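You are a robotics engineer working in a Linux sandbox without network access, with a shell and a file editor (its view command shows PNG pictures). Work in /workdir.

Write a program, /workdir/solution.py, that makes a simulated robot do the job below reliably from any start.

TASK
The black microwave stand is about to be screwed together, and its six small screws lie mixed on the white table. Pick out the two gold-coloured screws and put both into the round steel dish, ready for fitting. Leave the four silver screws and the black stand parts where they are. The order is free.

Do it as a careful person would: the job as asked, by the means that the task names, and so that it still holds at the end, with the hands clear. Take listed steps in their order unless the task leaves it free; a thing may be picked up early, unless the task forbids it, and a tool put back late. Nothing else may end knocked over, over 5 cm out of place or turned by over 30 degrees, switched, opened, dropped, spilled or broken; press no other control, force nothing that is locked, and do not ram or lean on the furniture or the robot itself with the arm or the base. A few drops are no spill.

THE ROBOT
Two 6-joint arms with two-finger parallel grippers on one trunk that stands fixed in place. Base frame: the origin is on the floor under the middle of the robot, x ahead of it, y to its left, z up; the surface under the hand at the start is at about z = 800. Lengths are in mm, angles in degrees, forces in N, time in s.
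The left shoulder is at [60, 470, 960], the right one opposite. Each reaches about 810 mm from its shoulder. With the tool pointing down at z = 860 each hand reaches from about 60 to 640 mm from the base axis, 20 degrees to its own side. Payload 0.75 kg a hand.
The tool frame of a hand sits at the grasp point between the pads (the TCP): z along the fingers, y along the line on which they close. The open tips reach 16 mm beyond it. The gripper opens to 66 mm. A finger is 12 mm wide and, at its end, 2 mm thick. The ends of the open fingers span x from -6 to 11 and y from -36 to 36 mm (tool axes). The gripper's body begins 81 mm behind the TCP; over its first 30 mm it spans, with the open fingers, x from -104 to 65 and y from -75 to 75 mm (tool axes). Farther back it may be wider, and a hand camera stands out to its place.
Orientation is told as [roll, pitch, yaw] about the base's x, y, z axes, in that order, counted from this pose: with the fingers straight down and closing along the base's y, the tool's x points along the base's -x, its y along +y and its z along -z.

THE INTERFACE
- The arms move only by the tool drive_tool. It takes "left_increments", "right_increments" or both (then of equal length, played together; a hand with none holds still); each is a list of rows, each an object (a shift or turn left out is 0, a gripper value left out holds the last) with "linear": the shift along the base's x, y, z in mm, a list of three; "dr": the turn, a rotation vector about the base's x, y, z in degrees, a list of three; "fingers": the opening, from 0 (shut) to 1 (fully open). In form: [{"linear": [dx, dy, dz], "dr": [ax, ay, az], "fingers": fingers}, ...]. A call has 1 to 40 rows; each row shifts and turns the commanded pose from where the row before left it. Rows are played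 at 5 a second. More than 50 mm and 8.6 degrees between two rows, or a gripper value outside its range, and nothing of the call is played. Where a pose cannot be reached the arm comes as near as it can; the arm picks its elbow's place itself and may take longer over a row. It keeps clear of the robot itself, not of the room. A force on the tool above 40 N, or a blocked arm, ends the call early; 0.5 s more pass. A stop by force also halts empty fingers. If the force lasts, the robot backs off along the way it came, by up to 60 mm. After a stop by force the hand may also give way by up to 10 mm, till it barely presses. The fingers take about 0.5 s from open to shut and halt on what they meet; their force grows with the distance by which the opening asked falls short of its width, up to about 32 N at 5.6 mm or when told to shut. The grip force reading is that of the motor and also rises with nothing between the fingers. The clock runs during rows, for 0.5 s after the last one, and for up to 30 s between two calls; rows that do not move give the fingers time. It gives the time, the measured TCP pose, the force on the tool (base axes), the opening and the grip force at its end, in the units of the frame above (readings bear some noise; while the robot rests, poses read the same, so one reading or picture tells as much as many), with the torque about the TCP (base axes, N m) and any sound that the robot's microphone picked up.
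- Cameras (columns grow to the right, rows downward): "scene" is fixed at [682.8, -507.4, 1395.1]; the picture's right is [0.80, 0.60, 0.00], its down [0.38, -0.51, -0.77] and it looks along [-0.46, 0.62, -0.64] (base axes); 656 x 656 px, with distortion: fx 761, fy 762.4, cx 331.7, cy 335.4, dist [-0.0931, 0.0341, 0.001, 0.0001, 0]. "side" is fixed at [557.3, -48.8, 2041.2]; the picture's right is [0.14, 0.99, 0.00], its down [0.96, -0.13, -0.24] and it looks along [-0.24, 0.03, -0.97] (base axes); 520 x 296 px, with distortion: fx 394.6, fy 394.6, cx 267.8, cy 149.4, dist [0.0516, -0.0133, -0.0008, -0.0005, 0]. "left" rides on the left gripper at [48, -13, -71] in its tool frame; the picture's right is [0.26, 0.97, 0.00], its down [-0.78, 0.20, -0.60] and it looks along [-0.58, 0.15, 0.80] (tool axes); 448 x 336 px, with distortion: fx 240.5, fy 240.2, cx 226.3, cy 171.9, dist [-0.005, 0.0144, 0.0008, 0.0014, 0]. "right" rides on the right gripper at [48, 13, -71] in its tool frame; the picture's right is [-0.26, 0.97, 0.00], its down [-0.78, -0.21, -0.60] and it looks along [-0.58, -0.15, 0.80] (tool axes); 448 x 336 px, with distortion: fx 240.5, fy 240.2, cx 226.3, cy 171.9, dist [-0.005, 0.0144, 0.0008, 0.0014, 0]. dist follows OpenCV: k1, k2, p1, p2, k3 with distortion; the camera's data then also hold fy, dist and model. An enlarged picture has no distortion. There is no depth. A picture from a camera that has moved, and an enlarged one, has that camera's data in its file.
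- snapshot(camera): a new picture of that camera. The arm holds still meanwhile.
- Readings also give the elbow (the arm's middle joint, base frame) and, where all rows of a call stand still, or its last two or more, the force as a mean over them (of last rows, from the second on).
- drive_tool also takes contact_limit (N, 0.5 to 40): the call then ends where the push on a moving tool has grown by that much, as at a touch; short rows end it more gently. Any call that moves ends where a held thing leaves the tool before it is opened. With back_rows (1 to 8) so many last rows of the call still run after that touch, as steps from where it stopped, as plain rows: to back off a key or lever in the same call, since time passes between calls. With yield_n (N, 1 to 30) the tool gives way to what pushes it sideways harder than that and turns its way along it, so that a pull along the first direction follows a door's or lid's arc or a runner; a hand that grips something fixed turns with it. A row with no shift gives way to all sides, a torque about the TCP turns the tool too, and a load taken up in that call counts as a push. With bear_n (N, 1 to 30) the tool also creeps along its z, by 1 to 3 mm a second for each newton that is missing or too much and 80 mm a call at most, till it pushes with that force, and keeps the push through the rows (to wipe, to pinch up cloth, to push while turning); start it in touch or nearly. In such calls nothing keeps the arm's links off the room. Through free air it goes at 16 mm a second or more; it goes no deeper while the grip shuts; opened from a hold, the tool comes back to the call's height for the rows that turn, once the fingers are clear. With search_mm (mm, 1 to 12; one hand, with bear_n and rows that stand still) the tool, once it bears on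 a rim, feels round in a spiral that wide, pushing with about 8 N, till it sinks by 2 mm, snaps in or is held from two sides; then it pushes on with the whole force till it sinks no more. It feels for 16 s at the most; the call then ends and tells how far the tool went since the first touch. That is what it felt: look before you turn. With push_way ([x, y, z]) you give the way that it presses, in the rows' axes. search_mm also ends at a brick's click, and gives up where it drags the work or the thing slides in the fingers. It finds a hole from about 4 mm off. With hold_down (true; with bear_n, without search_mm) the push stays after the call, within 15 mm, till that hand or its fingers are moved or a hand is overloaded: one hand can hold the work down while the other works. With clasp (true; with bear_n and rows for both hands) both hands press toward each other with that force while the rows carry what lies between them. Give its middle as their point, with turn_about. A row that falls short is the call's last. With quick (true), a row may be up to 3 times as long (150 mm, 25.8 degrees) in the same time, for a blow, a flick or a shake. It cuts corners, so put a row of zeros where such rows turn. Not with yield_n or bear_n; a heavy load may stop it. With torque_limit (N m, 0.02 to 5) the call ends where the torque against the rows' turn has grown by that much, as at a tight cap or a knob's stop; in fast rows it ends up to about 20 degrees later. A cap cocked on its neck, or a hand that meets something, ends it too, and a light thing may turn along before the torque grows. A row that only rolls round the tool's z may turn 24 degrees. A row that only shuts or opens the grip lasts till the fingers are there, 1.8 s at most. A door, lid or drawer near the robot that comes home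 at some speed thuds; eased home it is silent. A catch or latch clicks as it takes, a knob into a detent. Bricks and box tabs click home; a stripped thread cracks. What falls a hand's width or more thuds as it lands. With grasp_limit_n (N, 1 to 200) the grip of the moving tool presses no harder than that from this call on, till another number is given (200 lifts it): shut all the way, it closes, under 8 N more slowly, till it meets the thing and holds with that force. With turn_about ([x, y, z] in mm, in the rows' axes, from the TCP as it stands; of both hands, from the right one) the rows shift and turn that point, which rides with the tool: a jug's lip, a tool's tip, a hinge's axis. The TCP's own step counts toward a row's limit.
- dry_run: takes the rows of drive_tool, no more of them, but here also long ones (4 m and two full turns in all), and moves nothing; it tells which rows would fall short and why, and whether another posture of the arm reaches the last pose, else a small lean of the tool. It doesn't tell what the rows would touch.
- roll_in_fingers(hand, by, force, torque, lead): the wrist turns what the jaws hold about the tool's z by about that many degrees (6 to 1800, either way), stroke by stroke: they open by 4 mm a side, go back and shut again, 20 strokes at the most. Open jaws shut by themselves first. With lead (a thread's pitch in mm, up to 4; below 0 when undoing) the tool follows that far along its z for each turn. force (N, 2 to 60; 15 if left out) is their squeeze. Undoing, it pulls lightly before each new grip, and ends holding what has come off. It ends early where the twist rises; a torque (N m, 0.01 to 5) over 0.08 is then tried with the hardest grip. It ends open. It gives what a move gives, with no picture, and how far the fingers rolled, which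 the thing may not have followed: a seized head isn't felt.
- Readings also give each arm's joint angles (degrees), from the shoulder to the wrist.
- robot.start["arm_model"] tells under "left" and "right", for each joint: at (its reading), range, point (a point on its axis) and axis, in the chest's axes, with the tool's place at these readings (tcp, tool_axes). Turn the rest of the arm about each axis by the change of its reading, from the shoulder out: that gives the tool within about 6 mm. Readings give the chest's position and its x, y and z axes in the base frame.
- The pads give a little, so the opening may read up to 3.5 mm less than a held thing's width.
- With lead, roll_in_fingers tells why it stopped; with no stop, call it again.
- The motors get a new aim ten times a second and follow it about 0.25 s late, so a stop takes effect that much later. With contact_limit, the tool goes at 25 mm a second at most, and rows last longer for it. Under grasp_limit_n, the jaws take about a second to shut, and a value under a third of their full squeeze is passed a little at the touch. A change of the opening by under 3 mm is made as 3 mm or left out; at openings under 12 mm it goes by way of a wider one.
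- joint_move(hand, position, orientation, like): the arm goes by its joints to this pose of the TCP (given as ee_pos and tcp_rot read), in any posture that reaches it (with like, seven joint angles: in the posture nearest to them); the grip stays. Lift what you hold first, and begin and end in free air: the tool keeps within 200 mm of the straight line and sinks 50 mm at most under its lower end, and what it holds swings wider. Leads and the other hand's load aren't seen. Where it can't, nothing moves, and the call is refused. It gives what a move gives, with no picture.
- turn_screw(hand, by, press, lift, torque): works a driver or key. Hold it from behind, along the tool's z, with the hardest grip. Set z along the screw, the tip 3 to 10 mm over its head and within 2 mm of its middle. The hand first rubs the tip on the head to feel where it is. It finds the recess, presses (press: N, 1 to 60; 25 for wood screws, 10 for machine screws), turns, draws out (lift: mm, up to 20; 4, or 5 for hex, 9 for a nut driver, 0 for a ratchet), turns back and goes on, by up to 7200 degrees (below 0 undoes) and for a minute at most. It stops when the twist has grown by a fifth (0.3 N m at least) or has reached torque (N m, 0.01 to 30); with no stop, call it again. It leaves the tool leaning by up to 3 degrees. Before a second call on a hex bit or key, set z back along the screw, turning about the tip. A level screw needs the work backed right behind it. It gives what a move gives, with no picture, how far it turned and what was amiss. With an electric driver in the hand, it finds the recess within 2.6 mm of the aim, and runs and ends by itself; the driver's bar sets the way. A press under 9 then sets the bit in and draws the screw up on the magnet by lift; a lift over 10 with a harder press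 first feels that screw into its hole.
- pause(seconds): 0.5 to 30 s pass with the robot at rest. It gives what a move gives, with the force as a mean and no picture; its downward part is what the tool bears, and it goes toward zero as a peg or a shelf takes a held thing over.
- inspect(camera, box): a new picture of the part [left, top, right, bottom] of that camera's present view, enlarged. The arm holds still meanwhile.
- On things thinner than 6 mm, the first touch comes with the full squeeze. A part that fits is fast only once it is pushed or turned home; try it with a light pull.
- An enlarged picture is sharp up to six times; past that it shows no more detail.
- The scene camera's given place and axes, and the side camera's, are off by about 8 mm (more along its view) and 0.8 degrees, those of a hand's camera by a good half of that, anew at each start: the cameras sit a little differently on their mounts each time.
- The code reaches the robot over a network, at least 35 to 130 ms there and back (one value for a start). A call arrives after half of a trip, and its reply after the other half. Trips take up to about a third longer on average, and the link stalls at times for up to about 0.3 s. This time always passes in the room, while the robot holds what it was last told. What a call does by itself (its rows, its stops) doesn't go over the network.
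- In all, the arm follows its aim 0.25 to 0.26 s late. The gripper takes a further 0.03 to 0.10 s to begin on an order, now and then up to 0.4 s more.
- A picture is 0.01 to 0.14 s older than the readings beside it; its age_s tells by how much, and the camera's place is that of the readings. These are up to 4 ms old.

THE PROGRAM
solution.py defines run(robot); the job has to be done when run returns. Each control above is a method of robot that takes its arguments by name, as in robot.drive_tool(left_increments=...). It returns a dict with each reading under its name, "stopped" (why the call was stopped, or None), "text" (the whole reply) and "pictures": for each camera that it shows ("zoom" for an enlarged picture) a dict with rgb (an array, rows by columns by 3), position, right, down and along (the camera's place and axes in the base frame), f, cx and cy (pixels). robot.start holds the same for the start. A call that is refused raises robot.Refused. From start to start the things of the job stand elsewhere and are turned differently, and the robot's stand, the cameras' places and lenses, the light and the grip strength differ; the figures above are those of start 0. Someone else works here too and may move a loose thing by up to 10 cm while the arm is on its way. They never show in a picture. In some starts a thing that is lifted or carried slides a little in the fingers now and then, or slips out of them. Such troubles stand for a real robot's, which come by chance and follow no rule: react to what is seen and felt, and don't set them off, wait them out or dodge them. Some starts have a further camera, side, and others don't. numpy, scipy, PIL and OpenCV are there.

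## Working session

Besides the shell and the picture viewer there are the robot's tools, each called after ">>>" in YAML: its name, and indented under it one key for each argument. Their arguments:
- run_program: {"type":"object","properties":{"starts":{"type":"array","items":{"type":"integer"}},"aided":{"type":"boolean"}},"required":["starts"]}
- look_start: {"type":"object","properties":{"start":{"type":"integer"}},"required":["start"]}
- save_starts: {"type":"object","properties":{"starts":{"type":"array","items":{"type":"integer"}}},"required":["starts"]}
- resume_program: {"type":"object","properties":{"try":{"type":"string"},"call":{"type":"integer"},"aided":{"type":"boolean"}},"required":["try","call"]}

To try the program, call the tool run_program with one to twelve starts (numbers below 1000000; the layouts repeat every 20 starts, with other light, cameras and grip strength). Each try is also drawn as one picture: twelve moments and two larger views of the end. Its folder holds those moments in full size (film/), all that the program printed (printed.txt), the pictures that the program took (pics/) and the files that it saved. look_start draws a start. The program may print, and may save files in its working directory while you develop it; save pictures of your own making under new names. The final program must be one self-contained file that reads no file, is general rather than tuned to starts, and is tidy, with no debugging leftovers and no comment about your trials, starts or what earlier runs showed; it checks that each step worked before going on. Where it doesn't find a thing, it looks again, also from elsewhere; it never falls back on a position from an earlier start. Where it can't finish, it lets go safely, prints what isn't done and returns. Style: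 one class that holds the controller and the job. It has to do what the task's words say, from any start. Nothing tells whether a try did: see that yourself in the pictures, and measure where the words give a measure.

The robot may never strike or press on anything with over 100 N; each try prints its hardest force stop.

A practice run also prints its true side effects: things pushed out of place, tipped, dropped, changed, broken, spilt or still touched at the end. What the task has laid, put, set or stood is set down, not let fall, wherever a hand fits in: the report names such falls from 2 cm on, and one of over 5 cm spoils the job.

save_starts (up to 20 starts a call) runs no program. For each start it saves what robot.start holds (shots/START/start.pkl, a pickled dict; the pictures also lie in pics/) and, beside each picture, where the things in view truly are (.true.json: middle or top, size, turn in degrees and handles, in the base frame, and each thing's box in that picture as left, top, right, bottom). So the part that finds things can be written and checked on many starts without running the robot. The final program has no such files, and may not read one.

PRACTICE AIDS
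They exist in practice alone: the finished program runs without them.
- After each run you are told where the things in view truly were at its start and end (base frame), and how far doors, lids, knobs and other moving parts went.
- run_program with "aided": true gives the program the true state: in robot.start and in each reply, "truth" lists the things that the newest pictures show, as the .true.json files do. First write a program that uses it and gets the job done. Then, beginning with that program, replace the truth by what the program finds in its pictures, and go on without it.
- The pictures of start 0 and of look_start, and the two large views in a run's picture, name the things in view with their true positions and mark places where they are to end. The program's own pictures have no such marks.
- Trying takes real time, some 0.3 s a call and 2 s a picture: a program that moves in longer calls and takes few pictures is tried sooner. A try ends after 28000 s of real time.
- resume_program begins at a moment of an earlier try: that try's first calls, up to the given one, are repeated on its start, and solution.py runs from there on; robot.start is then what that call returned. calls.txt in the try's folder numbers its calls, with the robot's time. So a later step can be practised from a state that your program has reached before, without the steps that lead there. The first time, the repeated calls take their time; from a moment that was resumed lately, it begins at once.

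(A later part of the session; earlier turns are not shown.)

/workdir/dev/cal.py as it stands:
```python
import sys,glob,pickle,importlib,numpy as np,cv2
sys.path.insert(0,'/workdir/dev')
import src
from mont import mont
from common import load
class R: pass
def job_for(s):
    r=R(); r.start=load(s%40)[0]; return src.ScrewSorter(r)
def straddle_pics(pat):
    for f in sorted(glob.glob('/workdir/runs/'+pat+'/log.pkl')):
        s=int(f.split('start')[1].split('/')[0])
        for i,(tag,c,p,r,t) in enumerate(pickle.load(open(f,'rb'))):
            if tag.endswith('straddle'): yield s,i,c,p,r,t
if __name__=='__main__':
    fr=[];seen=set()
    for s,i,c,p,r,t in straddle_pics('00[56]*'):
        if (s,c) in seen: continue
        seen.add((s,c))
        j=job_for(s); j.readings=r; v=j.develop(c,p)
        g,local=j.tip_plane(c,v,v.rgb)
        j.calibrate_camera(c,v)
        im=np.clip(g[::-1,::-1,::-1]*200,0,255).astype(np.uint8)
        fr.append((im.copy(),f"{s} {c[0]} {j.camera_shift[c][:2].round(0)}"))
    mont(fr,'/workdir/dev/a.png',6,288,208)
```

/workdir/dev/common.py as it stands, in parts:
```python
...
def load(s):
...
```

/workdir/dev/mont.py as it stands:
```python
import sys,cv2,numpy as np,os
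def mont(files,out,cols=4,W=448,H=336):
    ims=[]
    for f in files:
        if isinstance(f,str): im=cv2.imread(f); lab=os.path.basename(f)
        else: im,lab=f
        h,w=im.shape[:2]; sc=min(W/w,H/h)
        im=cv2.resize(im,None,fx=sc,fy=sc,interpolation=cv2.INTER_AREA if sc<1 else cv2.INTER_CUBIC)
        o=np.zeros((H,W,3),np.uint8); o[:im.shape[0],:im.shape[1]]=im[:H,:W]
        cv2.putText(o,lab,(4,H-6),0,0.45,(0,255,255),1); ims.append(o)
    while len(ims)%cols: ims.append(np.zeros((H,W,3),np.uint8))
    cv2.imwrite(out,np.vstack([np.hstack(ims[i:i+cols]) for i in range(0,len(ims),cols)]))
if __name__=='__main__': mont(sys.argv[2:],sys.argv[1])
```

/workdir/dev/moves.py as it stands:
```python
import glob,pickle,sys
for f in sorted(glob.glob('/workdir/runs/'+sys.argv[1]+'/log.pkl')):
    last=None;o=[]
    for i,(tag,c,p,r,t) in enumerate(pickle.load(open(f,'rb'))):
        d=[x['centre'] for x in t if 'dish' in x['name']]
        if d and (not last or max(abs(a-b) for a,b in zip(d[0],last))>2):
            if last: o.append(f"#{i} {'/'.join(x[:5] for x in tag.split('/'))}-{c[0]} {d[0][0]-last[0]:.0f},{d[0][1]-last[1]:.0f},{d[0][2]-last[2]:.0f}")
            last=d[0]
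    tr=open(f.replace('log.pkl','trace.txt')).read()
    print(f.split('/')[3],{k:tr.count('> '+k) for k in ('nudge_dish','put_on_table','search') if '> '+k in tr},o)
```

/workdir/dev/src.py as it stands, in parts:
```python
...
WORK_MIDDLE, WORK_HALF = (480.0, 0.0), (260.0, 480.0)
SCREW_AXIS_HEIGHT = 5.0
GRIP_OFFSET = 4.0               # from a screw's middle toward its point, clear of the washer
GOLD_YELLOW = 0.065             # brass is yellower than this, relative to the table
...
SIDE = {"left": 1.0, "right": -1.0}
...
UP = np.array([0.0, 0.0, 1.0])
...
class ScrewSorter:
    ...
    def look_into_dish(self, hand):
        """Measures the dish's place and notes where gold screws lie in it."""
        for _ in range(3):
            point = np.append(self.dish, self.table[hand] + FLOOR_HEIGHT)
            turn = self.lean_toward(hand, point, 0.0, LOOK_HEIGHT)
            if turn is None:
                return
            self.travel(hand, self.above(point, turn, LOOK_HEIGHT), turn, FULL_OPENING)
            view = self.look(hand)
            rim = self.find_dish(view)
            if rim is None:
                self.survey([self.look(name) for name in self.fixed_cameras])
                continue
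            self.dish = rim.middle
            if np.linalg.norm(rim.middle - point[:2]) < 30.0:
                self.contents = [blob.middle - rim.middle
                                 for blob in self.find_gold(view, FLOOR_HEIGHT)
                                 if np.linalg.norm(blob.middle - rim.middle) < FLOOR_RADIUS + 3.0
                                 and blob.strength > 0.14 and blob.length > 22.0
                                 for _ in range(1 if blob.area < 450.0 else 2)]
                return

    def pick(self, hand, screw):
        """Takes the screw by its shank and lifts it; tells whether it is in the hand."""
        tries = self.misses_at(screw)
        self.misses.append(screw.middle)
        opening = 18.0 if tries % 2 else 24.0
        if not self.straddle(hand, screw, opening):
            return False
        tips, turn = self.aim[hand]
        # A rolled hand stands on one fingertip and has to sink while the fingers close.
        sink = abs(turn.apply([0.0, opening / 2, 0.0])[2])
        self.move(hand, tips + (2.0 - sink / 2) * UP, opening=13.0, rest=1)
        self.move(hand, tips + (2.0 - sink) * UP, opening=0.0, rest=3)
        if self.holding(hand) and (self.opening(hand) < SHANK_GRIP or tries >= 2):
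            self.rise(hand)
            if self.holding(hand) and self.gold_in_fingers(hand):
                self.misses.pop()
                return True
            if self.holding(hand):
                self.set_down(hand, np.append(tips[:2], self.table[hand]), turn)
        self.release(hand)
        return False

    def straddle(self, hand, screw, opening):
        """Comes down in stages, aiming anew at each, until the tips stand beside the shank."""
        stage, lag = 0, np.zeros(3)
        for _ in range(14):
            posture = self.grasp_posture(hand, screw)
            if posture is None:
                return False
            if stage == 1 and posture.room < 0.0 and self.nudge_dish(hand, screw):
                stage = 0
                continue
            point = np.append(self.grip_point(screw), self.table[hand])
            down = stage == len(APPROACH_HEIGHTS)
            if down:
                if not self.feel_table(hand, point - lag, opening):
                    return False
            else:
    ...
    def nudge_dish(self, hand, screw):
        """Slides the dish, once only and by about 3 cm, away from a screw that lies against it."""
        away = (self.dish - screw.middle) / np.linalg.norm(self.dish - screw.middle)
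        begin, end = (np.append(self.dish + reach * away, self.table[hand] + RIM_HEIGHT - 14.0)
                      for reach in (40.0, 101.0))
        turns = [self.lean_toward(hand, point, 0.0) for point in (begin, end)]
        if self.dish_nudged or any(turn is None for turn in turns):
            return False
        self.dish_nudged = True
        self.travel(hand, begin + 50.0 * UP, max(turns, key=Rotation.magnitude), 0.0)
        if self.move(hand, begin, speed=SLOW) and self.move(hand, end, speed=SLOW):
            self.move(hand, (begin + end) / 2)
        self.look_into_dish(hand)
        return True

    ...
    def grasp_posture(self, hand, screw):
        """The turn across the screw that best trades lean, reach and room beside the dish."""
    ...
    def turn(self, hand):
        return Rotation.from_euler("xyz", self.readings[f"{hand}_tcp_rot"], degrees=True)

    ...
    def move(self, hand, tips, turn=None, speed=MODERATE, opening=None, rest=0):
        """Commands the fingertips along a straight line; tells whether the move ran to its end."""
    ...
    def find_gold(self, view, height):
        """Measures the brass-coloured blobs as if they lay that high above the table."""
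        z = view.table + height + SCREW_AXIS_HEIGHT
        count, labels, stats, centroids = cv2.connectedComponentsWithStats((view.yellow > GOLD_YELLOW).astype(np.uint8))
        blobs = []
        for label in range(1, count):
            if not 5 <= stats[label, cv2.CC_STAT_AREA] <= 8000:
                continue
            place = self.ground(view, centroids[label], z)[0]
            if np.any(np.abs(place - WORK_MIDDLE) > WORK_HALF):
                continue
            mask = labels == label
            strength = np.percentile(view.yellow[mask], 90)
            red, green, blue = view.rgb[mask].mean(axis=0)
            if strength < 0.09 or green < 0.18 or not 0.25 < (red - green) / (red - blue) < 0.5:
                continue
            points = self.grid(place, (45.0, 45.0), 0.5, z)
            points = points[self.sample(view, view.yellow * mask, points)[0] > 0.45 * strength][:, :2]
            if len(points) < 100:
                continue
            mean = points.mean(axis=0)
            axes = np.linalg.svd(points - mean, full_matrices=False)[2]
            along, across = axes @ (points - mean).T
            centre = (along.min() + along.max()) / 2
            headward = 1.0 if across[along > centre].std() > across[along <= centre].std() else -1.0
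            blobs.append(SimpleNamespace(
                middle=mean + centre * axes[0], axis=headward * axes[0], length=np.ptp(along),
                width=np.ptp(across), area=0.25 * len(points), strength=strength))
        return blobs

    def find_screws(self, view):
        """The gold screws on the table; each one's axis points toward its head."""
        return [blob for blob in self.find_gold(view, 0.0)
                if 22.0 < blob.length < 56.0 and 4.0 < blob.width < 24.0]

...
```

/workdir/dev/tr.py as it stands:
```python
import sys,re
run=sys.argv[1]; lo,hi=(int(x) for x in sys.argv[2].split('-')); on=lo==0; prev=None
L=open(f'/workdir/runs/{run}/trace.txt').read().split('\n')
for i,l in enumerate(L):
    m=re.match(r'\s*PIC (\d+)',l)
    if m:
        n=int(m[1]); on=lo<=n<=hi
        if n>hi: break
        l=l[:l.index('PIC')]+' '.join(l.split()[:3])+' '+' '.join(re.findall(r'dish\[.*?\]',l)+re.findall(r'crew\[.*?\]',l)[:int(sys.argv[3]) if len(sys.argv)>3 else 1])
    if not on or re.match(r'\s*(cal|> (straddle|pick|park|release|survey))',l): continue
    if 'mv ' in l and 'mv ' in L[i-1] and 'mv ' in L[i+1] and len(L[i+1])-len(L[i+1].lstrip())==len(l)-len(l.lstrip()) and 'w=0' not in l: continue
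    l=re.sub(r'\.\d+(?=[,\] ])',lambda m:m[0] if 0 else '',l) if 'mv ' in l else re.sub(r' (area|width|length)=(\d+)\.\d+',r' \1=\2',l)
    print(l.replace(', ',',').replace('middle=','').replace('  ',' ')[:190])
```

View /workdir/dev/a.png

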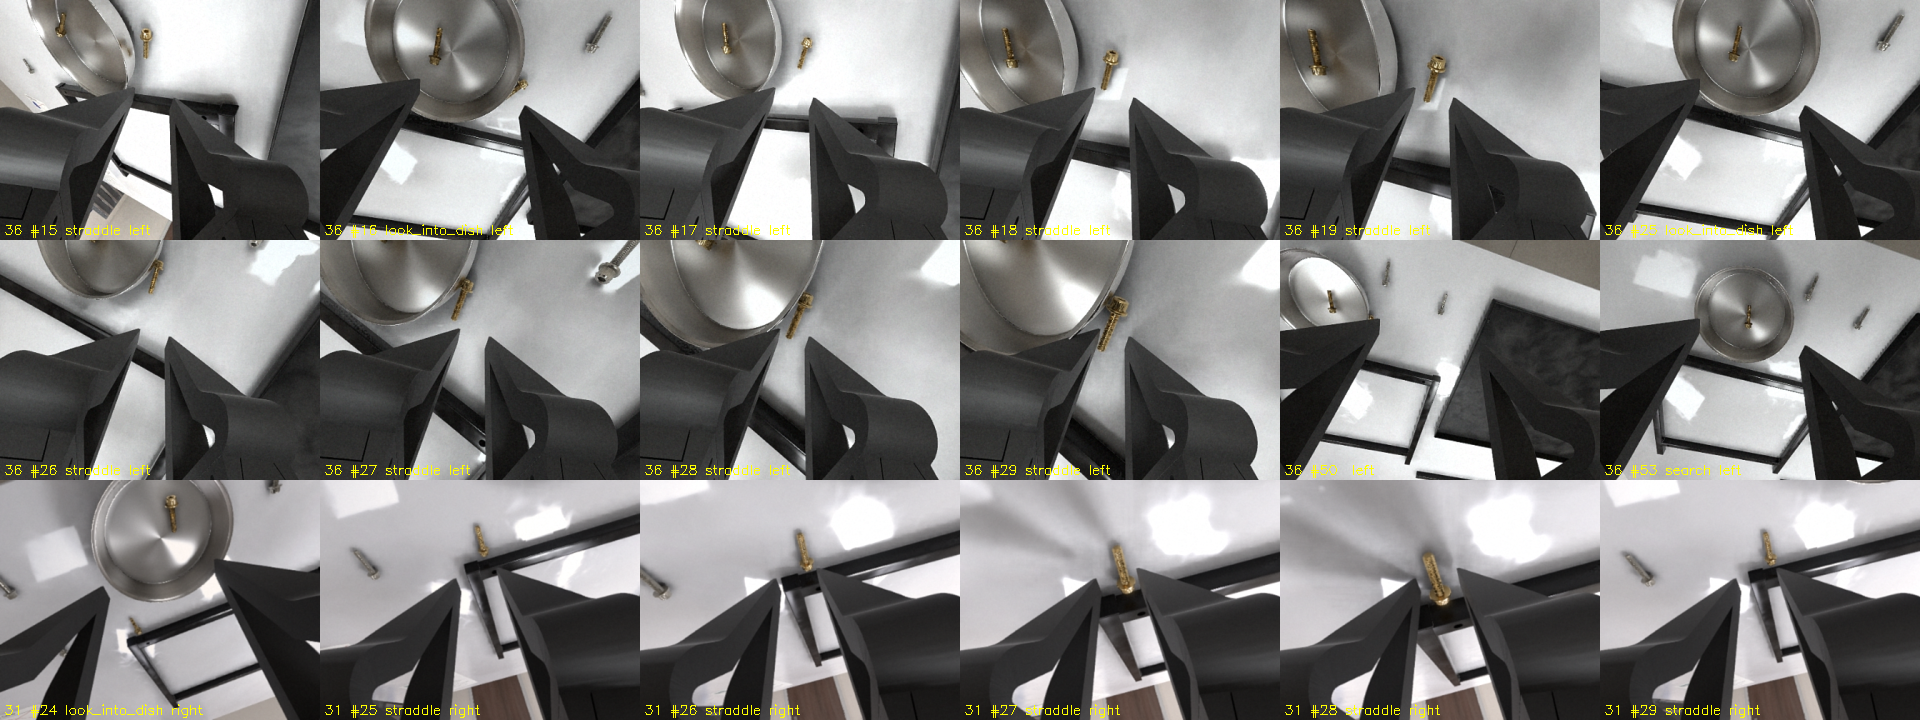

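```bash
cd /workdir && python3 - <<'E'
s=open('dev/src.py').read()
def rep(a,b,n=1):
    global s
    assert s.count(a)==n,(a,s.count(a)); s=s.replace(a,b)
rep('''            centre = (along.min() + along.max()) / 2
''','''            # Seen at a slant, a screw's thickness adds to its length at either end.
            ends = np.array([along.min(), along.max()])
            smear = SCREW_AXIS_HEIGHT * np.abs(ends + (mean - view.position[:2]) @ axes[0]) / (view.position[2] - z)
            centre = np.mean(ends + smear * [1.0, -1.0])
''')
rep("width=np.ptp(across), area","smear=smear.sum(), width=np.ptp(across), area")
rep("if 22.0 < blob.length < 56.0 and 4.0 < blob.width < 24.0]","if 22.0 < blob.length < 52.0 + blob.smear and 4.0 < blob.width < 24.0]")
rep('''            if rim:
                self.dish = rim.middle
            seen =''','''            if rim and np.linalg.norm(rim.middle - self.dish) > 30.0:
                self.dish = rim.middle
            seen =''')
rep('''        self.move(hand, tips + (2.0 - sink / 2) * UP, opening=13.0, rest=1)
        self.move(hand, tips + (2.0 - sink) * UP, opening=0.0, rest=3)
''','''        self.move(hand, tips + (2.0 - 1.3 * sink) * UP, opening=13.0, rest=1)
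        self.move(hand, tips + (2.0 - 1.6 * sink) * UP, opening=0.0, rest=3)
''')
rep("            self.move(hand, (begin + end) / 2)\n","            self.move(hand, end + np.append(-15.0 * away, 30.0))\n")
rep("posture.room < 0.0","posture.room < 3.0")
open('dev/src.py','w').write(s)
E
cat > dev/post2.py <<'E'
from cal import *
from src import *
j=job_for(4); j.dish=np.array([420.,-40])
for ax in ([1,0],[.7,.7],[0,1]):
  print([ (d,p.turn.as_euler('ZYX',degrees=True).round().astype(int)[1:].tolist(),round(p.room)) for d in range(75,120,5) for p in [j.grasp_posture('right',SimpleNamespace(middle=np.array([424.,-40-d]),axis=np.array(ax)))]])
E
(cd dev; python3 post2.py)
cat > dev/plan.py <<'E'
def _roll(job, rec, deg):
    real=type(job).grasp_posture
    def g(self,hand,screw):
        p=real(self,hand,screw)
        if p: p.turn=p.turn*Rotation.from_euler('x',-SIDE[hand]*deg,degrees=True)
        return p
    type(job).grasp_posture=g
_PLAN={16:[(_move_dish,'left',(30,85))],11:[(_move_screw,'right',(565,-45),5),(_wrong_dish,(-40,-80))],3:[(_move_dish,'right',(0,-58))],
13:[(_roll,24)],14:[(_roll,18)],19:[(_roll,21)]}
E
cat dev/src.py dev/wrap.py dev/stage.py dev/plan.py > solution.py; python3 -c "import solution"
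```

```text
[(75, [-15, 24], -9), (80, [-15, 24], -5), (85, [0, 24], -1), (90, [-3, 24], 3), (95, [0, 21], 5), (100, [-3, 15], 5), (105, [0, 12], 8), (110, [0, 6], 6), (115, [0, 3], 8)]
[(75, [-33, 15], -4), (80, [-33, 15], 0), (85, [-36, 9], 3), (90, [-36, 6], 6), (95, [-30, 6], 7), (100, [-21, 6], 6), (105, [-18, 3], 7), (110, [-12, 3], 8), (115, [-9, 0], 7)]
[(75, [-27, -3], 6), (80, [-21, 0], 7), (85, [-15, 0], 7), (90, [-9, 0], 7), (95, [-3, 0], 7), (100, [0, 0], 9), (105, [0, 0], 13), (110, [0, 0], 17), (115, [0, 0], 20)]
```

>>> run_program:
  starts: [36,31,3,33,34,39]
  aided: true

```text
start 36: the program ran to its end; ended at 112 s after 97 calls; force stops 0; side effects: dish was pushed out of place; picture: runs/012_start36/film.png
truly, at the start (base frame, mm): screw middle [440.0, -100.0, 805.0], turned 90.0 degrees; steel parts dish middle [418.0, 64.0, 821.0], turned 174.0 degrees; screw middle [465.0, 219.0, 805.0], turned -116.0 degrees; screw middle [370.0, -160.0, 805.0], turned 90.0 degrees; screw middle [500.0, -180.0, 805.0], turned 90.0 degrees; screw middle [360.0, 180.0, 805.0], turned 90.0 degrees; screw middle [380.0, 280.0, 805.0], turned 90.0 degrees
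truly, at the end (base frame, mm): screw middle [424.0, 78.0, 819.0], turned 64.0 degrees; steel parts dish middle [455.0, 121.0, 821.0], turned 176.0 degrees; screw middle [435.0, 137.0, 819.0], turned -91.0 degrees; screw middle [380.0, 280.0, 805.0], turned 90.0 degrees; screw middle [360.0, 180.0, 805.0], turned 90.0 degrees; screw middle [370.0, -160.0, 805.0], turned 90.0 degrees; screw middle [500.0, -180.0, 805.0], turned 90.0 degrees; spoilt card middle [670.0, -400.0, 801.0], its own corners [[694.0, -470.0, 800.0], [720.0, -346.0, 800.0], [646.0, -330.0, 800.0], [620.0, -454.0, 801.0]], 100% lying open
[('_move_dish', 'left', (30, 85))]
in dish 2 misses 0 pics 28 stops []

start 31: the program ran to its end; ended at 538 s after 510 calls; force stops 0; side effects: none; picture: runs/012_start31/film.png
truly, at the start (base frame, mm): screw middle [490.0, -100.0, 805.0], turned 90.0 degrees; steel parts dish middle [429.0, 33.0, 821.0], turned -158.0 degrees; screw middle [515.0, 219.0, 805.0], turned -116.0 degrees; screw middle [420.0, -160.0, 805.0], turned 90.0 degrees; screw middle [410.0, 180.0, 805.0], turned 90.0 degrees; screw middle [550.0, -180.0, 805.0], turned 90.0 degrees; screw middle [430.0, 280.0, 805.0], turned 90.0 degrees
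truly, at the end (base frame, mm): screw middle [563.0, -48.0, 805.0], turned 95.0 degrees; steel parts dish middle [429.0, 33.0, 821.0], turned -158.0 degrees; screw middle [407.0, 49.0, 819.0], turned -95.0 degrees; screw middle [430.0, 280.0, 805.0], turned 90.0 degrees; screw middle [410.0, 180.0, 805.0], turned 90.0 degrees; screw middle [420.0, -160.0, 805.0], turned 90.0 degrees; screw middle [550.0, -180.0, 805.0], turned 90.0 degrees
[('_move_screw', 'right', (565, -45), 5), ('_wrong_dish', (-40, -80))]
Not done: 1 of 2 gold screws were seen in the dish; no further gold screw could be found and brought there.
in dish 1 misses 9 pics 176 stops []

start 3: the program ran to its end; ended at 123 s after 106 calls; force stops 0; side effects: none; picture: runs/012_start3/film.png
truly, at the start (base frame, mm): screw middle [440.0, -100.0, 805.0], turned 90.0 degrees; steel parts dish middle [439.0, 19.0, 821.0], turned -10.0 degrees; screw middle [465.0, 219.0, 805.0], turned -116.0 degrees; screw middle [370.0, -160.0, 805.0], turned 90.0 degrees; screw middle [360.0, 180.0, 805.0], turned 90.0 degrees; screw middle [380.0, 280.0, 805.0], turned 90.0 degrees; screw middle [500.0, -180.0, 805.0], turned 90.0 degrees
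truly, at the end (base frame, mm): screw middle [426.0, -17.0, 819.0], turned -99.0 degrees; steel parts dish middle [438.0, 3.0, 821.0], turned -5.0 degrees; screw middle [438.0, 23.0, 819.0], turned -87.0 degrees; screw middle [380.0, 280.0, 805.0], turned 90.0 degrees; screw middle [360.0, 180.0, 805.0], turned 90.0 degrees; screw middle [370.0, -160.0, 805.0], turned 90.0 degrees; screw middle [500.0, -180.0, 805.0], turned 90.0 degrees; spoilt card middle [670.0, -400.0, 801.0], its own corners [[694.0, -470.0, 800.0], [720.0, -346.0, 800.0], [646.0, -330.0, 800.0], [620.0, -454.0, 801.0]], 100% lying open
[('_move_dish', 'right', (0, -58))]
in dish 2 misses 0 pics 30 stops []

start 33: the program ran to its end; ended at 81 s after 79 calls; force stops 0; side effects: none; picture: runs/012_start33/film.png
truly, at the start (base frame, mm): screw middle [440.0, -150.0, 805.0], turned 90.0 degrees; steel parts dish middle [378.0, 15.0, 821.0], turned 17.0 degrees; screw middle [465.0, 169.0, 805.0], turned -116.0 degrees; screw middle [370.0, -210.0, 805.0], turned 90.0 degrees; screw middle [360.0, 130.0, 805.0], turned 90.0 degrees; screw middle [380.0, 230.0, 805.0], turned 90.0 degrees; screw middle [500.0, -230.0, 805.0], turned 90.0 degrees
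truly, at the end (base frame, mm): screw middle [375.0, -5.0, 819.0], turned 90.0 degrees; steel parts dish middle [378.0, 15.0, 821.0], turned 17.0 degrees; screw middle [372.0, 41.0, 819.0], turned -88.0 degrees; screw middle [380.0, 230.0, 805.0], turned 90.0 degrees; screw middle [370.0, -210.0, 805.0], turned 90.0 degrees; screw middle [360.0, 130.0, 805.0], turned 90.0 degrees; screw middle [500.0, -230.0, 805.0], turned 90.0 degrees; steel tray middle [544.0, 565.0, 811.0], turned 90.0 degrees; spoilt card middle [670.0, -450.0, 801.0], its own corners [[694.0, -520.0, 800.0], [720.0, -396.0, 800.0], [646.0, -380.0, 800.0], [620.0, -504.0, 801.0]], 100% lying open
[('_roll', 24)]
in dish 2 misses 0 pics 24 stops []

start 34: the program ran to its end; ended at 93 s after 89 calls; force stops 0; side effects: none; picture: runs/012_start34/film.png
truly, at the start (base frame, mm): screw middle [440.0, -150.0, 805.0], turned 90.0 degrees; steel parts dish middle [361.0, 6.0, 821.0], turned -103.0 degrees; screw middle [465.0, 169.0, 805.0], turned -116.0 degrees; screw middle [380.0, 230.0, 805.0], turned 90.0 degrees; screw middle [360.0, 130.0, 805.0], turned 90.0 degrees; screw middle [370.0, -210.0, 805.0], turned 90.0 degrees; screw middle [500.0, -230.0, 805.0], turned 90.0 degrees; leg frame middle [740.0, 74.0, 809.0], turned 90.0 degrees
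truly, at the end (base frame, mm): screw middle [352.0, -9.0, 819.0], turned 100.0 degrees; steel parts dish middle [361.0, 6.0, 821.0], turned -103.0 degrees; screw middle [369.0, 30.0, 819.0], turned -63.0 degrees; screw middle [380.0, 230.0, 805.0], turned 90.0 degrees; screw middle [370.0, -210.0, 805.0], turned 90.0 degrees; screw middle [360.0, 130.0, 805.0], turned 90.0 degrees; screw middle [500.0, -230.0, 805.0], turned 90.0 degrees; steel tray middle [544.0, 565.0, 811.0], turned 90.0 degrees; spoilt card middle [670.0, -450.0, 801.0], its own corners [[694.0, -520.0, 800.0], [720.0, -396.0, 800.0], [646.0, -380.0, 800.0], [620.0, -504.0, 801.0]], 100% lying open
[('_roll', 18)]
in dish 2 misses 0 pics 28 stops []

start 39: the program ran to its end; ended at 80 s after 78 calls; force stops 0; side effects: none; picture: runs/012_start39/film.png
truly, at the start (base frame, mm): screw middle [490.0, -200.0, 805.0], turned 90.0 degrees; steel parts dish middle [426.0, -41.0, 821.0], turned 77.0 degrees; screw middle [515.0, 119.0, 805.0], turned -116.0 degrees; screw middle [410.0, 80.0, 805.0], turned 90.0 degrees; screw middle [420.0, -260.0, 805.0], turned 90.0 degrees; screw middle [430.0, 180.0, 805.0], turned 90.0 degrees; screw middle [550.0, -280.0, 805.0], turned 90.0 degrees
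truly, at the end (base frame, mm): screw middle [408.0, -60.0, 819.0], turned 90.0 degrees; steel parts dish middle [426.0, -41.0, 821.0], turned 77.0 degrees; screw middle [424.0, -21.0, 819.0], turned -96.0 degrees; screw middle [420.0, -260.0, 805.0], turned 90.0 degrees; screw middle [430.0, 180.0, 805.0], turned 90.0 degrees; screw middle [410.0, 80.0, 805.0], turned 90.0 degrees; screw middle [550.0, -280.0, 805.0], turned 90.0 degrees; steel tray middle [594.0, 515.0, 811.0], turned 90.0 degrees
[('_roll', 21)]
in dish 2 misses 0 pics 24 stops []
```

```bash
cd /workdir && python3 dev/moves.py '012*'
```

```text
012_start3 {'nudge_dish': 1} ['#1 look_-r -4,-52,0', '#5 pick/strad/nudge/look_-r 3,32,0', '#25 deliv/look_-l 0,4,0']
012_start31 {} []
012_start33 {} []
012_start34 {} []
012_start36 {'nudge_dish': 1} ['#1 look_-r 35,79,0', '#16 pick/strad/nudge/look_-l 2,-22,0']
012_start39 {} []
```

```bash
cd /workdir && python3 dev/tr.py 012_start31 25-32 0 | grep -vE "find_dish.*None" | cut -c1-150 | head -30; python3 - <<'E'
import sys,pickle; sys.path.insert(0,'dev')
from mont import mont
log=pickle.load(open('runs/012_start31/log.pkl','rb'))
mont([(log[i][2]['rgb'][50:230,100:340,::-1].copy(),str(i)) for i in (27,28,32)],'dev/a.png',3,600,450)
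E
```

```text
  PIC 25 right dish[429,33,821]
  find_gold right [{[567.1,-44.8] axis=[1.0,0.05] length=53 smear=12.04 width=13 area=414 strength=0.24}]
 < straddle False
< pick False
 mv r t=101 aim[[558,-47,841],R[6,-24,3]] lag[-4,-2,-9] z=831 F[-16,-15,-1] w=24 g=0 
 mv r t=106 aim[[350,-270,1015],R[0,0,0]] lag[2,6,-2] z=1012 F[11,9,2] w=66 g=0 
PIC 26 scene dish[429,33,821]
PIC 27 side dish[429,33,821]
PIC 28 left dish[429,33,821]
PIC 29 right dish[429,33,821]
 find_dish scene {[425.5,33.0] score=0.66}
 find_dish side {[425.5,28.5] score=0.54}
 find_dish left {[427.0,46.5] score=0.37}
 find_gold scene [{[514.1,221.4] axis=[-0.88,0.47] length=41 smear=7.15 width=11 area=262 strength=0.21},{[563.2,-50.9] axis=[1.0,0.02] length=35 smea
 find_gold side [{[507.9,209.6] axis=[-0.89,0.45] length=30 smear=1.64 width=7 area=172 strength=0.10},{[561.5,-52.6] axis=[1.0,0.01] length=29 smear=
 find_gold left [{[489.0,227.5] axis=[-0.89,0.45] length=29 smear=6.19 width=11 area=194 strength=0.17}]
 find_gold right []
< survey {[514.1,221.4] axis=[-0.88,0.47] length=41 smear=7.15 width=11 area=262 strength=0.21}
> look_into_dish [left]
 mv l t=110 aim[[417,42,929],R[-5,-4,0]] lag[-2,-1,-2] z=926 F[-15,20,-5] w=66 g=0 
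 PIC 30 left dish[429,33,821]
 find_dish left {[422.5,43.5] score=0.48}
 find_gold left [{[538.4,-18.5] axis=[1.0,0.04] length=36 smear=8.97 width=9 area=207 strength=0.21},{[480.2,204.0] axis=[-0.81,0.59] length=28 smear=
< look_into_dish []
  mv l t=113 aim[[517,219,905],R[0,0,-28]] lag[-0,0,-8] z=896 F[-14,7,-5] w=24 g=0 
  PIC 31 left dish[429,33,821]
  find_dish left {[443.5,40.5] score=0.26}
  find_gold left [{[505.1,218.3] axis=[-0.91,0.42] length=35 smear=2.38 width=12 area=232 strength=0.22},{[598.4,-60.6] axis=[0.75,-0.66] length=18 sm
  mv l t=115 aim[[508,216,858],R[0,0,-25]] lag[-1,1,0] z=858 F[6,-3,3] w=24 g=0 
  PIC 32 left dish[429,33,821]
```

View /workdir/dev/a.png

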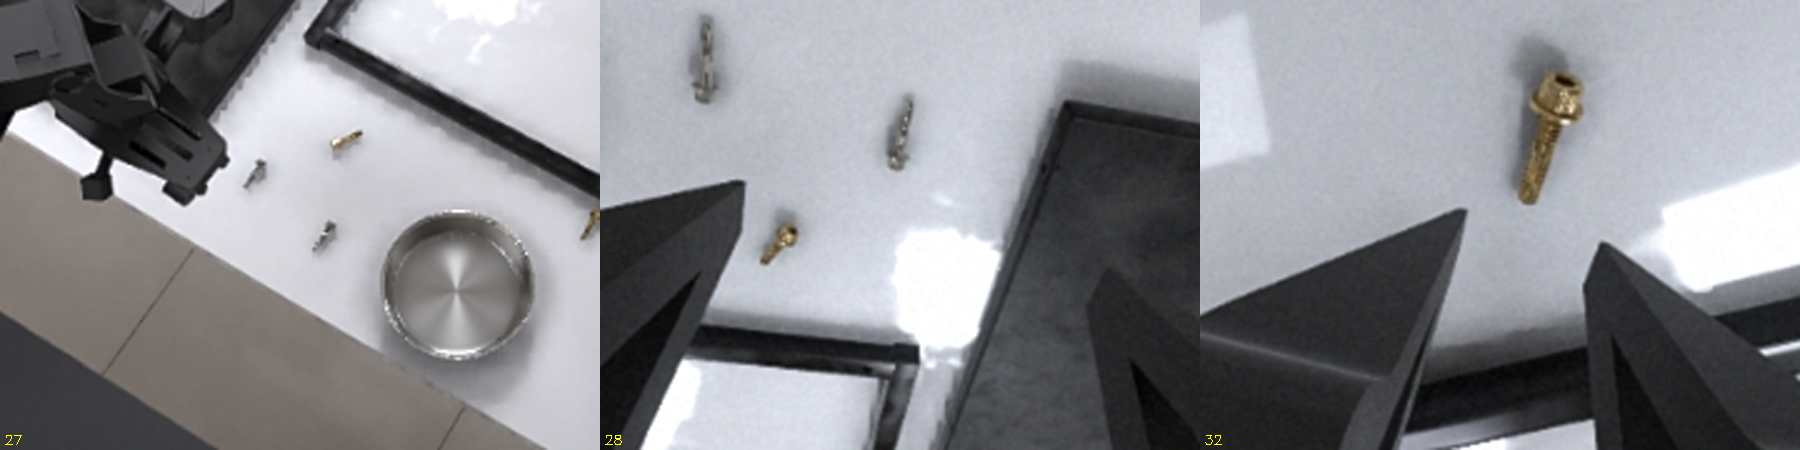

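```bash
cd /workdir && python3 dev/tr.py 012_start31 14-19 1 | grep -vE "find_dish.*None" | cut -c1-150 | head -30; grep -m8 "cal " runs/012_start31/trace.txt | tail -1; grep -A8 -m1 "> feel_table" runs/012_start31/trace.txt | grep mv | tail -1;  python3 - <<'E'
import sys,pickle; sys.path.insert(0,'dev')
from mont import mont
log=pickle.load(open('runs/012_start31/log.pkl','rb'))
mont([(log[i][2]['rgb'][50:230,100:340,::-1].copy(),str(i)) for i in (3,15,19)],'dev/a.png',3,480,360)
E
```

```text
  PIC 14 right dish[429,33,821] crew[563,-48,805]
  find_gold right [{[570.9,-45.0] axis=[1.0,0.05] length=56 smear=12.43 width=13 area=455 strength=0.23}]
  > feel_table [right,[571.1,-42.3,800.0],24.00]
   mv r t=64 aim[[569,-42,804],R[6,-24,3]] lag[-5,-1,2] z=806 F[-24,-22,2] w=24 g=0 
   mv r t=67 aim[[569,-42,795],R[6,-24,3]] lag[-4,0,10] z=805 F[-28,-24,11] w=24 g=1 
  < feel_table True
  PIC 15 right dish[429,33,821] crew[563,-48,805]
  find_gold right [{[575.7,-44.7] axis=[1.0,0.03] length=74 smear=15.35 width=14 area=522 strength=0.24}]
  mv r t=68 aim[[569,-42,823],R[6,-24,3]] lag[-3,-2,-8] z=815 F[-18,-17,-1] w=24 g=0 
  mv r t=71 aim[[520,-59,907],R[6,-24,3]] lag[-0,-2,-20] z=887 F[21,19,-2] w=24 g=0 
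  PIC 16 right dish[429,33,821] crew[563,-48,805]
  find_gold right [{[567.5,-46.5] axis=[1.0,0.06] length=45 smear=8.82 width=12 area=325 strength=0.22}]
  mv r t=74 aim[[542,-52,860],R[6,-24,3]] lag[-5,-2,-1] z=859 F[-19,-18,0] w=24 g=0 
  PIC 17 right dish[429,33,821] crew[563,-48,805]
  find_gold right [{[566.7,-46.1] axis=[1.0,0.06] length=47 smear=9.64 width=13 area=345 strength=0.21}]
  mv r t=76 aim[[559,-47,822],R[6,-24,3]] lag[-6,-4,-0] z=822 F[-19,-19,1] w=24 g=0 
  PIC 18 right dish[429,33,821] crew[563,-48,805]
  find_gold right [{[567.2,-45.0] axis=[1.0,0.06] length=54 smear=12.29 width=13 area=422 strength=0.23}]
  > feel_table [right,[568.2,-41.0,802.6],24.00]
   mv r t=77 aim[[566,-41,806],R[6,-24,3]] lag[-5,-2,0] z=806 F[-24,-21,1] w=24 g=0 
   mv r t=80 aim[[566,-41,797],R[6,-24,3]] lag[-4,-1,8] z=805 F[-24,-22,9] w=24 g=1 
  < feel_table True
  PIC 19 right dish[429,33,821] crew[563,-48,805]
  find_gold right [{[575.7,-44.6] axis=[1.0,0.02] length=75 smear=15.64 width=14 area=514 strength=0.23}]
  mv r t=81 aim[[566,-41,823],R[6,-24,3]] lag[-5,-4,-14] z=809 F[-14,-13,-3] w=24 g=0 
  mv r t=86 aim[[517,-59,907],R[6,-24,3]] lag[-3,-4,-21] z=886 F[20,21,-0] w=24 g=0 
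    cal [-3.1, 1.9, 3.6]
      mv r t=15.3 aim[[491.3, -98.3, 789.0], R[-0.0, -6.0, -2.0]] lag[-1.6, 0.6, 12.4] z=801.4 F[-6.8, -6.6, 12.5] w=24.4 g=1.1 
```

View /workdir/dev/a.png

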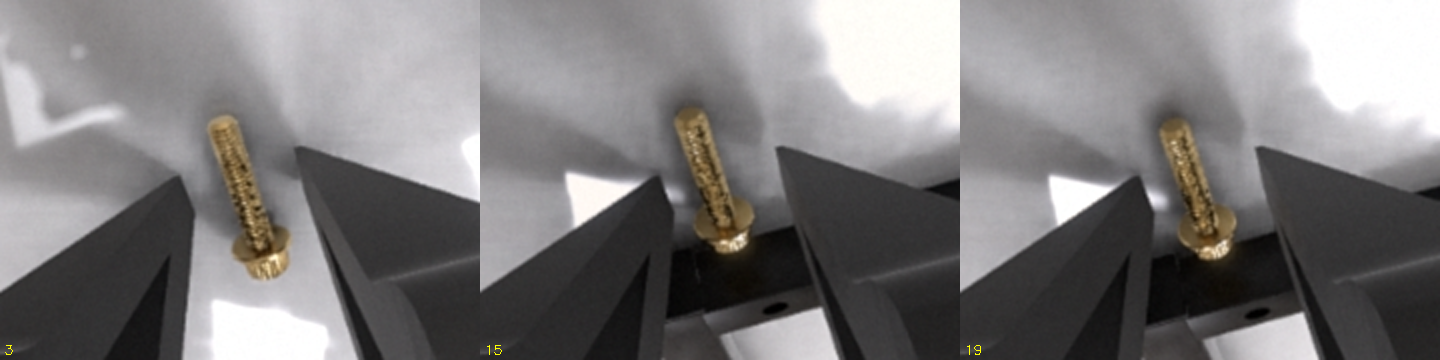

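```bash
cd /workdir && python3 - <<'E'
s=open('dev/src.py').read()
def rep(a,b,n=1):
    global s
    assert s.count(a)==n,(a,s.count(a)); s=s.replace(a,b)
rep("            # Seen at a slant, a screw's thickness adds to its length at either end.\n","            # Seen at a slant, a screw's thickness adds to its length, most of all at the far end.\n")
rep('''            centre = np.mean(ends + smear * [1.0, -1.0])
''','''            smear[np.argmax(smear)] += np.clip(np.ptp(ends) - smear.sum() - SCREW_LENGTH, 0.0, 2 * smear.max())
            centre = np.mean(ends + smear * [1.0, -1.0])
''')
rep("< 52.0 + blob.smear","< 50.0 + blob.smear")
rep("SCREW_AXIS_HEIGHT = 5.0\n","SCREW_LENGTH, SCREW_AXIS_HEIGHT = 36.0, 5.0\n")
open('dev/src.py','w').write(s)
E
cat > dev/plan.py <<'E'
_PLAN={11:[(_move_screw,'right',(565,-45),5),(_wrong_dish,(-40,-80))],1:[(_move_screw,'left',(568,110),-20)],15:[(_move_screw,'left',(515,290),50),(_drop,'carry',0.7)],19:[(_move_screw,'right',(570,-170),-40)]}
E
cat dev/src.py dev/wrap.py dev/stage.py dev/plan.py > solution.py; python3 -c "import solution"
```

```text
(no output)
```

>>> run_program:
  starts: [31,1,35,39]
  aided: true

```text
start 31: the program ran to its end; ended at 157 s after 141 calls; force stops 0; side effects: none; picture: runs/013_start31/film.png
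truly, at the start (base frame, mm): screw middle [490.0, -100.0, 805.0], turned 90.0 degrees; steel parts dish middle [429.0, 33.0, 821.0], turned -158.0 degrees; screw middle [515.0, 219.0, 805.0], turned -116.0 degrees; screw middle [420.0, -160.0, 805.0], turned 90.0 degrees; screw middle [410.0, 180.0, 805.0], turned 90.0 degrees; screw middle [550.0, -180.0, 805.0], turned 90.0 degrees; screw middle [430.0, 280.0, 805.0], turned 90.0 degrees
truly, at the end (base frame, mm): screw middle [422.0, 15.0, 819.0], turned 96.0 degrees; steel parts dish middle [429.0, 33.0, 821.0], turned -158.0 degrees; screw middle [421.0, 55.0, 819.0], turned -99.0 degrees; screw middle [430.0, 280.0, 805.0], turned 90.0 degrees; screw middle [410.0, 180.0, 805.0], turned 90.0 degrees; screw middle [420.0, -160.0, 805.0], turned 90.0 degrees; screw middle [550.0, -180.0, 805.0], turned 90.0 degrees
[('_move_screw', 'right', (565, -45), 5), ('_wrong_dish', (-40, -80))]
in dish 2 misses 1 pics 40 stops []

start 1: the program ran to its end; ended at 132 s after 119 calls; force stops 0; side effects: none; picture: runs/013_start1/film.png
truly, at the start (base frame, mm): screw middle [490.0, -150.0, 805.0], turned 90.0 degrees; steel parts dish middle [432.0, -15.0, 821.0], turned -92.0 degrees; screw middle [515.0, 169.0, 805.0], turned -116.0 degrees; screw middle [430.0, 230.0, 805.0], turned 90.0 degrees; screw middle [410.0, 130.0, 805.0], turned 90.0 degrees; screw middle [420.0, -210.0, 805.0], turned 90.0 degrees; screw middle [550.0, -230.0, 805.0], turned 90.0 degrees
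truly, at the end (base frame, mm): screw middle [422.0, -31.0, 819.0], turned 90.0 degrees; steel parts dish middle [432.0, -16.0, 821.0], turned -92.0 degrees; screw middle [432.0, -7.0, 819.0], turned 112.0 degrees; screw middle [430.0, 230.0, 805.0], turned 90.0 degrees; screw middle [420.0, -210.0, 805.0], turned 90.0 degrees; screw middle [410.0, 130.0, 805.0], turned 90.0 degrees; screw middle [550.0, -230.0, 805.0], turned 90.0 degrees; steel tray middle [594.0, 565.0, 811.0], turned 90.0 degrees
[('_move_screw', 'left', (568, 110), -20)]
in dish 2 misses 0 pics 29 stops []

start 35: the program ran to its end; ended at 239 s after 198 calls; force stops 0; side effects: screw was dropped, not set down; screw was let fall 7 cm into its place; picture: runs/013_start35/film.png
truly, at the start (base frame, mm): screw middle [440.0, -100.0, 805.0], turned 90.0 degrees; steel parts dish middle [364.0, 46.0, 821.0], turned 16.0 degrees; screw middle [465.0, 219.0, 805.0], turned -116.0 degrees; screw middle [370.0, -160.0, 805.0], turned 90.0 degrees; screw middle [500.0, -180.0, 805.0], turned 90.0 degrees; screw middle [360.0, 180.0, 805.0], turned 90.0 degrees; screw middle [380.0, 280.0, 805.0], turned 90.0 degrees
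truly, at the end (base frame, mm): steel parts dish middle [337.0, 13.0, 821.0], turned 26.0 degrees; screw middle [326.0, 32.0, 819.0], turned 87.0 degrees; screw middle [380.0, 280.0, 805.0], turned 90.0 degrees; screw middle [360.0, 180.0, 805.0], turned 90.0 degrees; screw middle [370.0, -160.0, 805.0], turned 90.0 degrees; screw middle [500.0, -180.0, 805.0], turned 90.0 degrees; spoilt card middle [670.0, -400.0, 801.0], its own corners [[694.0, -470.0, 800.0], [720.0, -346.0, 800.0], [646.0, -330.0, 800.0], [620.0, -454.0, 801.0]], 100% lying open
[('_move_screw', 'left', (515, 290), 50), ('_drop', 'carry', 0.7)]
Not done: 1 of 2 gold screws were seen in the dish; no further gold screw could be found and brought there.
in dish 1 misses 0 pics 71 stops []

start 39: the program ran to its end; ended at 138 s after 128 calls; force stops 0; side effects: none; picture: runs/013_start39/film.png
truly, at the start (base frame, mm): screw middle [490.0, -200.0, 805.0], turned 90.0 degrees; steel parts dish middle [426.0, -41.0, 821.0], turned 77.0 degrees; screw middle [515.0, 119.0, 805.0], turned -116.0 degrees; screw middle [410.0, 80.0, 805.0], turned 90.0 degrees; screw middle [420.0, -260.0, 805.0], turned 90.0 degrees; screw middle [430.0, 180.0, 805.0], turned 90.0 degrees; screw middle [550.0, -280.0, 805.0], turned 90.0 degrees
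truly, at the end (base frame, mm): screw middle [409.0, -65.0, 819.0], turned -98.0 degrees; steel parts dish middle [425.0, -38.0, 821.0], turned 77.0 degrees; screw middle [414.0, -16.0, 819.0], turned -70.0 degrees; screw middle [420.0, -260.0, 805.0], turned 90.0 degrees; screw middle [430.0, 180.0, 805.0], turned 90.0 degrees; screw middle [410.0, 80.0, 805.0], turned 90.0 degrees; screw middle [550.0, -280.0, 805.0], turned 90.0 degrees; steel tray middle [594.0, 515.0, 811.0], turned 90.0 degrees
[('_move_screw', 'right', (570, -170), -40)]
in dish 2 misses 1 pics 35 stops []
```

```bash
cd /workdir; ls; ls dev runs | head -120; wc -l dev/src.py
```

```text
dev
pics
runs
shots
solution.py
start0
dev:
a.png
cal.py
cal2.py
cal3.py
common.py
dish.py
dish2.py
dish3.py
held.py
lag.py
m0.png
m1.png
m2.png
m3.png
mont.py
moves.py
pics.py
plan.py
post.py
post2.py
src.py
stage.py
t1.py
t2.py
t3.py
t4.py
t5.py
touch.py
tr.py
vis.py
wrap.py

runs:
002_start0
003_start1
003_start10
003_start2
003_start3
003_start4
003_start9
005_start21
005_start5
006_start11
006_start12
006_start13
006_start14
006_start15
006_start16
006_start17
006_start18
006_start19
006_start6
006_start7
006_start8
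007_start100
007_start101
007_start102
007_start103
007_start104
007_start105
007_start106
007_start107
007_start108
007_start109
007_start110
007_start111
008_start20
008_start21
008_start22
008_start23
008_start24
008_start25
008_start26
008_start27
008_start28
008_start29
008_start30
008_start31
009_start21
009_start23
009_start24
009_start26
009_start28
009_start29
009_start32
009_start33
009_start36
009_start37
009_start38
009_start39
010_start22
010_start24
010_start25
010_start26
010_start33
010_start34
010_start36
010_start37
011_start20
011_start27
011_start30
011_start31
011_start36
011_start37
012_start3
012_start31
012_start33
012_start34
012_start36
012_start39
013_start1
013_start31
013_start35
013_start39
693 dev/src.py
```

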